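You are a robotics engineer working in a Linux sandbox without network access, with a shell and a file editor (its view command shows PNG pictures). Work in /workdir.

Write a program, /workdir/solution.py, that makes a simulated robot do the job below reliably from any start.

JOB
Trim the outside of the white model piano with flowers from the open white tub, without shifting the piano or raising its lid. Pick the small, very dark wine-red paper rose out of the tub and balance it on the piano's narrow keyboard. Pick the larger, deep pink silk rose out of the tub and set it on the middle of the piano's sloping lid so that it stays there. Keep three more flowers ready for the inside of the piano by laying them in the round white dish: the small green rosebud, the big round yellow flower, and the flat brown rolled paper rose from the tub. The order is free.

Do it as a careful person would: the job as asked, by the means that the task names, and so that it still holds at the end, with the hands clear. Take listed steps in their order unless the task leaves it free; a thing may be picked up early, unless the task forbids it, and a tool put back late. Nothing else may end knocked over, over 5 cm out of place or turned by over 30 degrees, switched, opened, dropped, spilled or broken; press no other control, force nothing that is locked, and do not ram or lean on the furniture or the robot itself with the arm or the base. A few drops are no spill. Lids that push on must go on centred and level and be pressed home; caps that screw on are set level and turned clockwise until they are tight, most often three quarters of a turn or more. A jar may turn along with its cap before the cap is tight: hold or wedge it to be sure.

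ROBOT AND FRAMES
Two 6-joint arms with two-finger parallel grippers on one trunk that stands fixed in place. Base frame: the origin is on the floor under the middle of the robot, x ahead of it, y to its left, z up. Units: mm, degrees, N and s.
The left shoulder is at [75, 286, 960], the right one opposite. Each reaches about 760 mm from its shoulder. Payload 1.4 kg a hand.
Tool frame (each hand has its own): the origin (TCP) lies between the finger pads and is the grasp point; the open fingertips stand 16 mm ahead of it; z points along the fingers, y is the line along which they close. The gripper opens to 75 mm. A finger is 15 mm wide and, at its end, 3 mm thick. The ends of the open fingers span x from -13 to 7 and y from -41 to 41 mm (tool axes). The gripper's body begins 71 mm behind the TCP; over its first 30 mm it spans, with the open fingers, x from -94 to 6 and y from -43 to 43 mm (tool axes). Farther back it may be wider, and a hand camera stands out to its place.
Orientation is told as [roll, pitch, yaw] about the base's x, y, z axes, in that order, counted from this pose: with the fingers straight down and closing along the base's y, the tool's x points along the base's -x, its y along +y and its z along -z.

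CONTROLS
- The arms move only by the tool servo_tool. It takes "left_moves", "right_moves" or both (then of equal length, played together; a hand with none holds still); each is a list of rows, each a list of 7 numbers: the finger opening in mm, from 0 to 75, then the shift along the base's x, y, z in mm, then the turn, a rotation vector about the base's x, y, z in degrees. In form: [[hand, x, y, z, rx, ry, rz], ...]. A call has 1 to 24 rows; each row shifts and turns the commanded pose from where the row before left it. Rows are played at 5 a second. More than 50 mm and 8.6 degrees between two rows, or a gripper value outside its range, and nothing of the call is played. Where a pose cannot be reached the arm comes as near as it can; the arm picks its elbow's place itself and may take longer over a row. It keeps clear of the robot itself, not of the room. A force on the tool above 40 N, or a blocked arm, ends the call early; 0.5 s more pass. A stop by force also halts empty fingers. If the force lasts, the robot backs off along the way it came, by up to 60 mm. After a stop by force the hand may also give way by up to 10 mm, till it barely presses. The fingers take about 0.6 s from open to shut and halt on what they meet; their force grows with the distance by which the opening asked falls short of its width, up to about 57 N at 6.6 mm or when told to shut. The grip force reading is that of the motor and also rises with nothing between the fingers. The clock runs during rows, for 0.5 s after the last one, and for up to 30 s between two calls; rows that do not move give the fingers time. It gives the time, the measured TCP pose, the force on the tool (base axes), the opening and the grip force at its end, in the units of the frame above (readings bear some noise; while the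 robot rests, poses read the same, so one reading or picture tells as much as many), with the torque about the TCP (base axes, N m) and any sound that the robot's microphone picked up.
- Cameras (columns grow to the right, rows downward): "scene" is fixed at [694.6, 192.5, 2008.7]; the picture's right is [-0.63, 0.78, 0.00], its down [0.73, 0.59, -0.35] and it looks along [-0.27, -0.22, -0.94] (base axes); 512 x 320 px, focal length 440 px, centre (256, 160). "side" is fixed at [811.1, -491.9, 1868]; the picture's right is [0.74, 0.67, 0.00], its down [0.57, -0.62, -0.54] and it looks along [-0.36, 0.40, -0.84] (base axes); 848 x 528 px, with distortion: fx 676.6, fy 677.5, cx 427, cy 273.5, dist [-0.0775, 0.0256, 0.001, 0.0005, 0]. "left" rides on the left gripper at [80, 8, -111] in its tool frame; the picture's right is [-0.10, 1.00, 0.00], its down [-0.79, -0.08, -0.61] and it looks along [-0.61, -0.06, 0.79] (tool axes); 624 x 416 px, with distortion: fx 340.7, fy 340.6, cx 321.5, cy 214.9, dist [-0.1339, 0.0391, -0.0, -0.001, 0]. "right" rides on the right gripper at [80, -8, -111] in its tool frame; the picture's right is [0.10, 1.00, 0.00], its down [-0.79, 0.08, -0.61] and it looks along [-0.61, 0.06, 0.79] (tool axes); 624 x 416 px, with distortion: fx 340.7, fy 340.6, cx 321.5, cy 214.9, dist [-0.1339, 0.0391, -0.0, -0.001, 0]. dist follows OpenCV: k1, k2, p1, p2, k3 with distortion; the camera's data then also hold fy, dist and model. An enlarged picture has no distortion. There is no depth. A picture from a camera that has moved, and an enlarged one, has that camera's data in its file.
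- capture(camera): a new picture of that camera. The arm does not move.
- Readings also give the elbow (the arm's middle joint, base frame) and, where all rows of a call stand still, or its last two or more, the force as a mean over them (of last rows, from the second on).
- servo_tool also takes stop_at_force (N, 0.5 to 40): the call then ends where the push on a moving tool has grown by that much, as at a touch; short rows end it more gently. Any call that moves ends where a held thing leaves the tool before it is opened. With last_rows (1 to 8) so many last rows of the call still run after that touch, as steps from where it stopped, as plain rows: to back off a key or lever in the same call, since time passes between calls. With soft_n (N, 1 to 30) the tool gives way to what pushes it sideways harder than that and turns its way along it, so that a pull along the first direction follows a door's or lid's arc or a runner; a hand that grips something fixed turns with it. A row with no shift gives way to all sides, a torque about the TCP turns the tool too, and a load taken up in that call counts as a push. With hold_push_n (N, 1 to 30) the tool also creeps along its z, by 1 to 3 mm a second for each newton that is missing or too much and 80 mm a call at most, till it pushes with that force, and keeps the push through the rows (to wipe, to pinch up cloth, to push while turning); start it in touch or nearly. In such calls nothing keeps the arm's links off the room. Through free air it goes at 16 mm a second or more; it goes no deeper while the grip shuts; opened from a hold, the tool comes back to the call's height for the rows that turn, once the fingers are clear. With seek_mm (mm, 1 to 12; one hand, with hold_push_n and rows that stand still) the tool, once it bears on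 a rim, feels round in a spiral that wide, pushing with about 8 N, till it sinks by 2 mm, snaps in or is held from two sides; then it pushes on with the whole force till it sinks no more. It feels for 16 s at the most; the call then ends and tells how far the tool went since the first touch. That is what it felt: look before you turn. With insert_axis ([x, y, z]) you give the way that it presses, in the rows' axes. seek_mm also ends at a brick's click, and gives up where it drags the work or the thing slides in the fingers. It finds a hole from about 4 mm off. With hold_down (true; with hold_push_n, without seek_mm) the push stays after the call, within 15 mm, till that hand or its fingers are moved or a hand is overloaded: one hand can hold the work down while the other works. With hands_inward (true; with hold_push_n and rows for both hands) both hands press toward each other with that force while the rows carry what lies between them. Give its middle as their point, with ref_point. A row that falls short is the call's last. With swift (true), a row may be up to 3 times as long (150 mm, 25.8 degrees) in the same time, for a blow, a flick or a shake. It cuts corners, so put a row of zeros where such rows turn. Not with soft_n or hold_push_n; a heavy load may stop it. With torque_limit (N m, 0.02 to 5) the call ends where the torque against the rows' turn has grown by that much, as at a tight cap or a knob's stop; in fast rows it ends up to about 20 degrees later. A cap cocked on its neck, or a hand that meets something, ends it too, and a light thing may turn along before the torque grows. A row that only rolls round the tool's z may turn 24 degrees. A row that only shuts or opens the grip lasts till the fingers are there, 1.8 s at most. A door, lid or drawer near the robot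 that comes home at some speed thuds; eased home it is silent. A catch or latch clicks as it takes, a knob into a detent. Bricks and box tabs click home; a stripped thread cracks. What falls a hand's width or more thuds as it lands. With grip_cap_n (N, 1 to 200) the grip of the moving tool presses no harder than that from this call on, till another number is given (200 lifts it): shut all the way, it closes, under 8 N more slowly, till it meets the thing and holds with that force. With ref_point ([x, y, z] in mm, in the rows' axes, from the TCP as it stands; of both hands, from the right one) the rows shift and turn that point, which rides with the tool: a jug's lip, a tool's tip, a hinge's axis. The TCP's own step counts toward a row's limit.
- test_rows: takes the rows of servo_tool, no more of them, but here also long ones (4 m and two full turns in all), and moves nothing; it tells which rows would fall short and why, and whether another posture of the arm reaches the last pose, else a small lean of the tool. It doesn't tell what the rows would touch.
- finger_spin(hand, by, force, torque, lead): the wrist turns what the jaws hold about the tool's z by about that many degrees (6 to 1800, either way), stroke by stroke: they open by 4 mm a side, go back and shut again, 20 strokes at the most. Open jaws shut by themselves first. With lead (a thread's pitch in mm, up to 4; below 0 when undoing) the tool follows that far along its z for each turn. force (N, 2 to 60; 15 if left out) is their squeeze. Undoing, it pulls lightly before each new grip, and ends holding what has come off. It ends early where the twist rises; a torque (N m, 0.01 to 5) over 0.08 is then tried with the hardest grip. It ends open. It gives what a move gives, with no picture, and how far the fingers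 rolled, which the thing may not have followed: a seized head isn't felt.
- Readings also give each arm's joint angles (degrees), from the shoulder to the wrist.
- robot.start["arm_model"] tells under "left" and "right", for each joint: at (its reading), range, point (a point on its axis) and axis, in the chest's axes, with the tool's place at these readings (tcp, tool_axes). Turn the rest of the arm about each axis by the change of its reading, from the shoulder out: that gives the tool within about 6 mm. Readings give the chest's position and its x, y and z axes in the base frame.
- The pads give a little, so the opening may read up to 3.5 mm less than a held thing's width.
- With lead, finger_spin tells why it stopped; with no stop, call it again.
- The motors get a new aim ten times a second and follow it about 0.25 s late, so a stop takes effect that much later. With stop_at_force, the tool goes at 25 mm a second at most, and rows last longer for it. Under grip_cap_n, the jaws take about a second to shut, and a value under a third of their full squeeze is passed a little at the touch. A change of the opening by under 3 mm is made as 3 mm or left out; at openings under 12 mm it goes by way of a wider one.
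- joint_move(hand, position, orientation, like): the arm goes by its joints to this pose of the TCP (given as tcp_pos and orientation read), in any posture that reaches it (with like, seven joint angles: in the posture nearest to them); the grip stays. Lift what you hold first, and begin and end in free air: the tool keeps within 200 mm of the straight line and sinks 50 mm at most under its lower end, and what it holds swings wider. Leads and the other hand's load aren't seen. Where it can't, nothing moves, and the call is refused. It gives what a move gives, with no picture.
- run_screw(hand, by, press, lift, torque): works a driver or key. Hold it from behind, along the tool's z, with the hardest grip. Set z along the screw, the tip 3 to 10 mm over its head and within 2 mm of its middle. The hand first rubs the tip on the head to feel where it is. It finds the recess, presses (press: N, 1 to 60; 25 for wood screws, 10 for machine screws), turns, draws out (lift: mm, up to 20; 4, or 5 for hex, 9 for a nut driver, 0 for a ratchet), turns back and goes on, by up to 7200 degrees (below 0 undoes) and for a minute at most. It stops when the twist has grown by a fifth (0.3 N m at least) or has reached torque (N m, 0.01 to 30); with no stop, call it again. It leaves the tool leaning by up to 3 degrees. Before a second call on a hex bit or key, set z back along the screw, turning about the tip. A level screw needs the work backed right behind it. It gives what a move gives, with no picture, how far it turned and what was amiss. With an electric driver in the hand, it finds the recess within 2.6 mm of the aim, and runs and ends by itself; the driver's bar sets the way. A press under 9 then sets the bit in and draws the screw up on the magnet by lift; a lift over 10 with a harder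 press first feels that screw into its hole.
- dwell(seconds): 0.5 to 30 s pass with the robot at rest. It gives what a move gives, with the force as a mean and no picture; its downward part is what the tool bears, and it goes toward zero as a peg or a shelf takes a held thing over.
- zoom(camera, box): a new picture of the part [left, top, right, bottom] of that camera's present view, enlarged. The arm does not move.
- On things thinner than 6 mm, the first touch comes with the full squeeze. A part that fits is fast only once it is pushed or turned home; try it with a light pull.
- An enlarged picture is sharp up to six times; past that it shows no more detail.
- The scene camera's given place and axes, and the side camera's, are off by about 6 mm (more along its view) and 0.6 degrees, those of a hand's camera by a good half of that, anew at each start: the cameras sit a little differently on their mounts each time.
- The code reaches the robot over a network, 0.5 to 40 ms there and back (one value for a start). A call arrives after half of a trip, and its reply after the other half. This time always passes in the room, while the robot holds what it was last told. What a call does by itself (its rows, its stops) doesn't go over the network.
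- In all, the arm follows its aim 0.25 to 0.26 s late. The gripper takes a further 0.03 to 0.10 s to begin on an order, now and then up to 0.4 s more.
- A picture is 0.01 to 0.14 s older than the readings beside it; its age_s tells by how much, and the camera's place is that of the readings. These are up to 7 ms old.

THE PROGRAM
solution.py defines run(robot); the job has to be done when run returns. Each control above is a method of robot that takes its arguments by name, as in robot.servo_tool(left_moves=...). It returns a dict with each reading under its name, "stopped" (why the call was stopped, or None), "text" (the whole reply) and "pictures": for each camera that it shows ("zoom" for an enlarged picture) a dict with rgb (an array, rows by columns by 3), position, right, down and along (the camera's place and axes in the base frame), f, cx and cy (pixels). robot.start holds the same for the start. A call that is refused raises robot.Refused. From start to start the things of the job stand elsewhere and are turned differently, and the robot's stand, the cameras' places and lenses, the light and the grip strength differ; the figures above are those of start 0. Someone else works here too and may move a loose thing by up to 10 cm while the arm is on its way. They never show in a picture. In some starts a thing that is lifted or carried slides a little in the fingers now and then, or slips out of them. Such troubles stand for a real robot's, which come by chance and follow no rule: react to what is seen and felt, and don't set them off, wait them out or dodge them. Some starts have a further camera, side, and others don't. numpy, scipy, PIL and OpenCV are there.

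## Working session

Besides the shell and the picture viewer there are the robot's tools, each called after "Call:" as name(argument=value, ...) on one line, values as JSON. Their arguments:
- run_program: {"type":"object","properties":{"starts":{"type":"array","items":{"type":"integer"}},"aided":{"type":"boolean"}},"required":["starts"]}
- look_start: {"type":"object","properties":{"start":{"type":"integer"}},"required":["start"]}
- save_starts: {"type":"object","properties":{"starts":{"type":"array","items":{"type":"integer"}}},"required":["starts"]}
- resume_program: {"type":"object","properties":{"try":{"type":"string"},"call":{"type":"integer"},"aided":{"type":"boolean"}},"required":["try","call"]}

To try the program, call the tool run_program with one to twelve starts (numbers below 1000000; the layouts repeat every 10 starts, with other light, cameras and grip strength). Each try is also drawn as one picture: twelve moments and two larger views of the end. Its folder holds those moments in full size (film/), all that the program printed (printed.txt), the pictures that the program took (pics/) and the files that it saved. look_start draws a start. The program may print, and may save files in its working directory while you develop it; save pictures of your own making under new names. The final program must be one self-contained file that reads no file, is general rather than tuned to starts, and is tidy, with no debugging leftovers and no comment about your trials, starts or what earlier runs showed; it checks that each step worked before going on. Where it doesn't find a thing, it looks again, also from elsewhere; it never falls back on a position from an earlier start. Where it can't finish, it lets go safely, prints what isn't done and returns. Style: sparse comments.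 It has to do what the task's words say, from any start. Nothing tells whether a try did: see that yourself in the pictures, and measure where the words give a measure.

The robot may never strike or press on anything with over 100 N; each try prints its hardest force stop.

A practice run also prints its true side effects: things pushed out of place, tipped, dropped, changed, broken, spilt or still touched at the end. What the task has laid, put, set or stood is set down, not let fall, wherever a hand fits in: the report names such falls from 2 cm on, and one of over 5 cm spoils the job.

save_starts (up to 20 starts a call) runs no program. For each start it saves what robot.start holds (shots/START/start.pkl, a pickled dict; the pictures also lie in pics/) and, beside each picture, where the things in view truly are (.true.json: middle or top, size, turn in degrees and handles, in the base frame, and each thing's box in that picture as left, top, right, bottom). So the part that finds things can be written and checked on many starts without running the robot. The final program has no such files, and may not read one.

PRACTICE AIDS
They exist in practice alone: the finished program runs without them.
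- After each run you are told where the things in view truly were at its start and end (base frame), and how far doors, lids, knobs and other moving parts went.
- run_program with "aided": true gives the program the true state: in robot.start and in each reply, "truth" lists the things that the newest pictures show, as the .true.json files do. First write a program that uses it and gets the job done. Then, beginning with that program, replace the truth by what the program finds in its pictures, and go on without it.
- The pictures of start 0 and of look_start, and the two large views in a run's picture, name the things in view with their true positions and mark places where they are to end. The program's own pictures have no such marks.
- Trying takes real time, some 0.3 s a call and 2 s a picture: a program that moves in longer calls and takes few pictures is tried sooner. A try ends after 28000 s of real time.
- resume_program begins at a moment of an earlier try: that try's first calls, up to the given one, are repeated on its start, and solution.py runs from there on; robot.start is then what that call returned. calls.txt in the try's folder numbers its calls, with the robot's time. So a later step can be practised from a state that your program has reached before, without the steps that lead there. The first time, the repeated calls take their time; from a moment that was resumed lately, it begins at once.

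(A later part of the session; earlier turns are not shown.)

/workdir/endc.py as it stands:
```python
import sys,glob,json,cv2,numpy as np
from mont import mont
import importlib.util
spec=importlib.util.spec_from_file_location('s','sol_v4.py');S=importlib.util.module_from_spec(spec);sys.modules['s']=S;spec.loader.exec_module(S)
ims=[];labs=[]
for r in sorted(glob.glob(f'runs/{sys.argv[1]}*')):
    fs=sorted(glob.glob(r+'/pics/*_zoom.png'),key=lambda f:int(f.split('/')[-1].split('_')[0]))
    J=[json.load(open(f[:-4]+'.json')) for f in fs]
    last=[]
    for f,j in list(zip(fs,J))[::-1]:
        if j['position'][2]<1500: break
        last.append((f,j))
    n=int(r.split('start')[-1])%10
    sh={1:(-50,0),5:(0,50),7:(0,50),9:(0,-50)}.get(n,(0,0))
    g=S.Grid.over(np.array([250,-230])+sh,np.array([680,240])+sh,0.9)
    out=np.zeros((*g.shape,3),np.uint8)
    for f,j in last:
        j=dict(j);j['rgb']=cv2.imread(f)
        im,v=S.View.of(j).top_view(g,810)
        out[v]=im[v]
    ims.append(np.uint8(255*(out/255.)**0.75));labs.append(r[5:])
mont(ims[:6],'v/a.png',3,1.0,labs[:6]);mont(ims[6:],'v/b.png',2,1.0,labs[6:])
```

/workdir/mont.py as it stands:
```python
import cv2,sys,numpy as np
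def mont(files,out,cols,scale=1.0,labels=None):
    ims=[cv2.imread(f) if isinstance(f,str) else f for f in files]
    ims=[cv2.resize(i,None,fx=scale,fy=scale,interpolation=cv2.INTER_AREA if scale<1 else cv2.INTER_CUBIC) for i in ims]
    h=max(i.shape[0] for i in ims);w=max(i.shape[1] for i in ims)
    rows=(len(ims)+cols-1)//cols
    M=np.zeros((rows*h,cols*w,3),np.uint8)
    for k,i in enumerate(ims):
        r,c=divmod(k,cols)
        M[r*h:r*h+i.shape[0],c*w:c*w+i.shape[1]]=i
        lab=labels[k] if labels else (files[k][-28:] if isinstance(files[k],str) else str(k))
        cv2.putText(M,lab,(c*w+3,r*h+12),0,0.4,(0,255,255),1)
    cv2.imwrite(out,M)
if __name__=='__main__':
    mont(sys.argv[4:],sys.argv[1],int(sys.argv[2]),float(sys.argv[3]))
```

```bash
cd /workdir; python endc.py 150; python psh.py 150; cmp solution.py runs/150_start159/solution.py && echo same; grep -c "left the tool" runs/1{48,49,50}_start1[345]?/printed.txt 2>/dev/null | grep -v ":0"
```

```text
150_start150 150:(0.0,-0.0) 199:(0.0,0.0) 246:(0.0,0.0) 384:(0.0,-0.0)
150_start151 141:(-0.0,0.0) 184:(-0.0,0.0) 225:(-0.0,0.0) 268:(0.0,0.0) 385:(0.0,-0.0)
150_start152 145:(0.0,0.0) 189:(-0.0,0.0) 231:(0.0,0.0) 375:(0.0,0.0)
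150_start153 143:(0.0,0.0) 161:(-0.0,-0.0) 203:(-0.0,-0.0) 247:(0.0,-0.0) 386:(0.3,-0.0)
150_start154 141:(0.0,0.0) 185:(0.0,0.0) 231:(-0.0,0.0) 246:(0.0,0.0) 387:(0.0,0.0)
150_start155 116:(0.0,-0.0) 163:(-0.0,0.0) 206:(-0.0,0.0) 251:(-0.0,-0.0) 391:(-0.0,-0.0)
150_start156 150:(0.0,-0.0) 166:(-0.0,-0.0) 213:(0.0,-0.0) 253:(0.0,-0.0) 299:(0.0,-0.0) 442:(0.0,-0.0)
150_start157 154:(-0.0,-0.0) 200:(-0.0,-0.0) 245:(-0.0,-0.0) 378:(-0.0,-0.0)
150_start158 135:(-0.0,-0.0) 176:(-0.0,-0.0) 216:(-0.0,-0.0) 231:(-0.0,-0.0) 265:(-0.0,-0.0) 396:(-0.0,-0.0)
150_start159 142:(0.0,0.0) 191:(0.0,0.0) 233:(0.0,0.0) 279:(0.0,0.0) 405:(0.2,-0.1)
same
runs/148_start132/printed.txt:2
runs/149_start144/printed.txt:3
runs/149_start149/printed.txt:1
runs/150_start156/printed.txt:1
runs/150_start158/printed.txt:2
runs/150_start159/printed.txt:1
```

View /workdir/v/a.png

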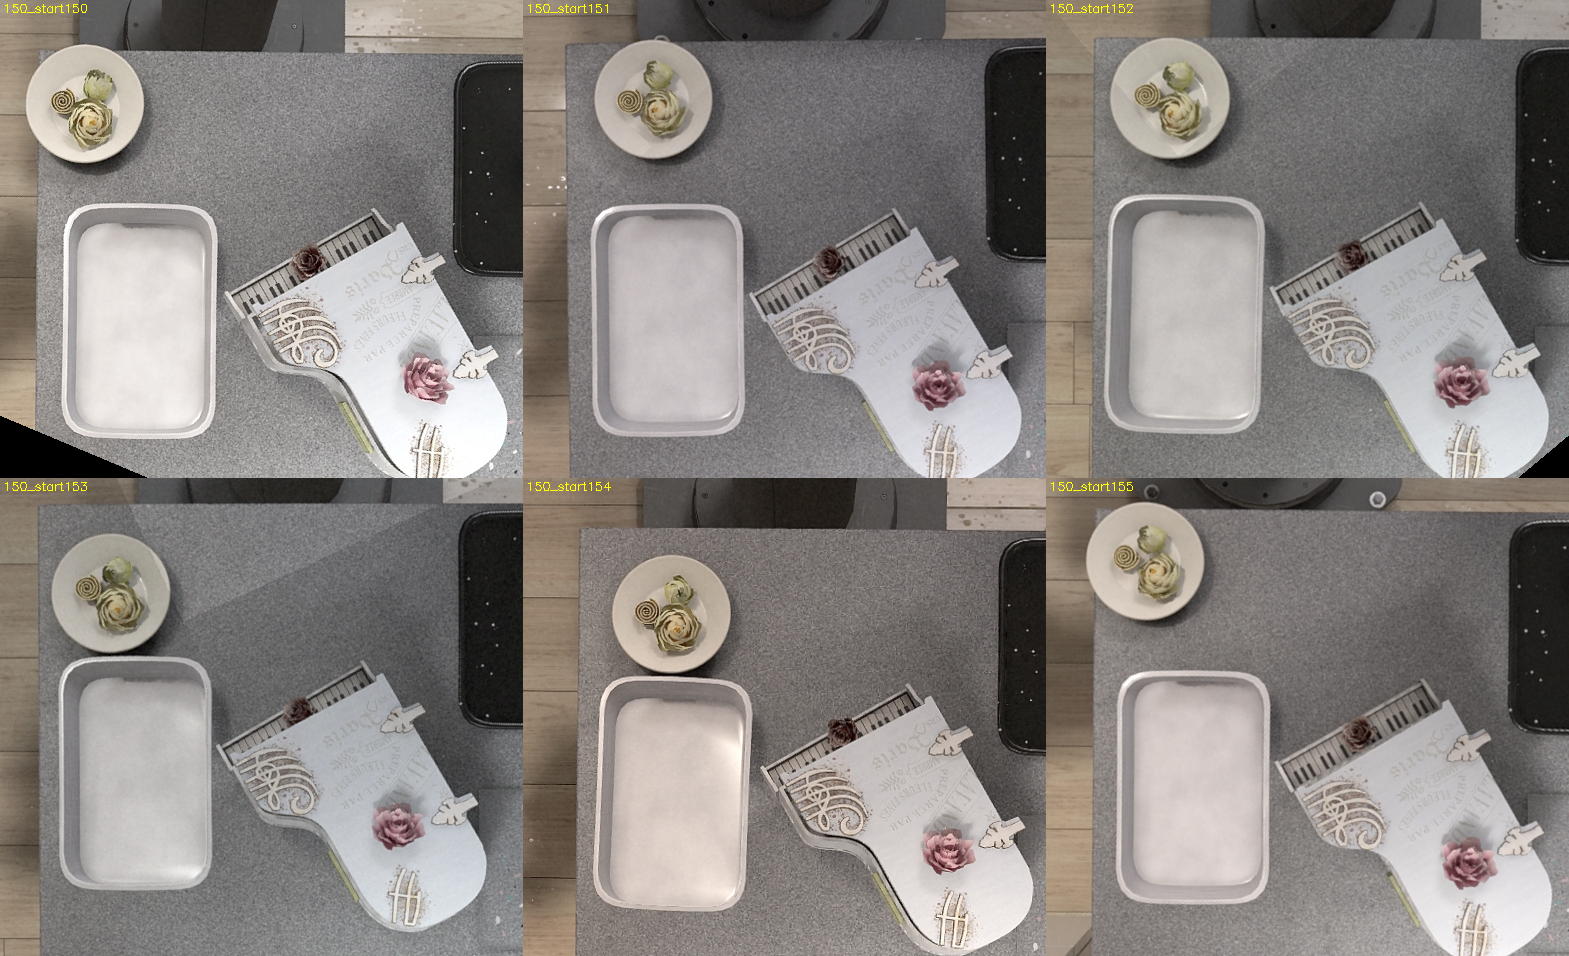

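View /workdir/v/b.png

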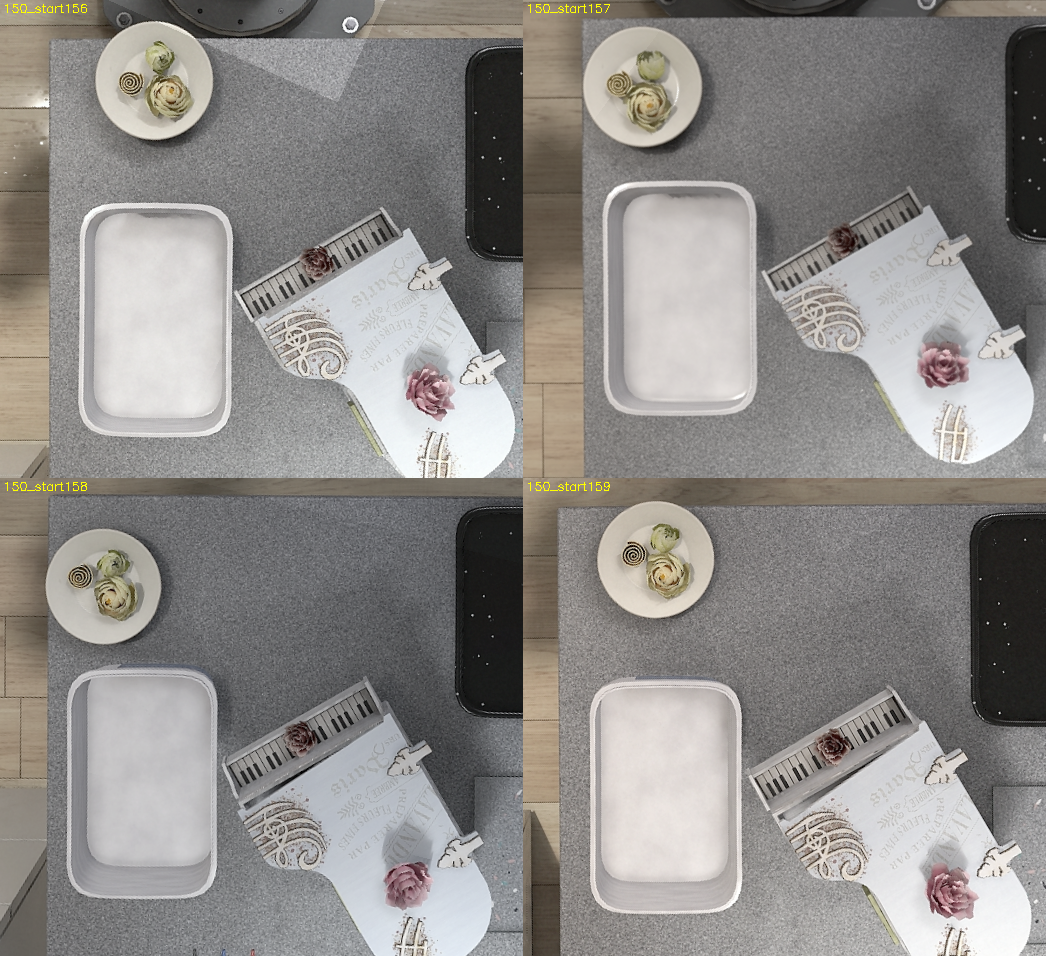

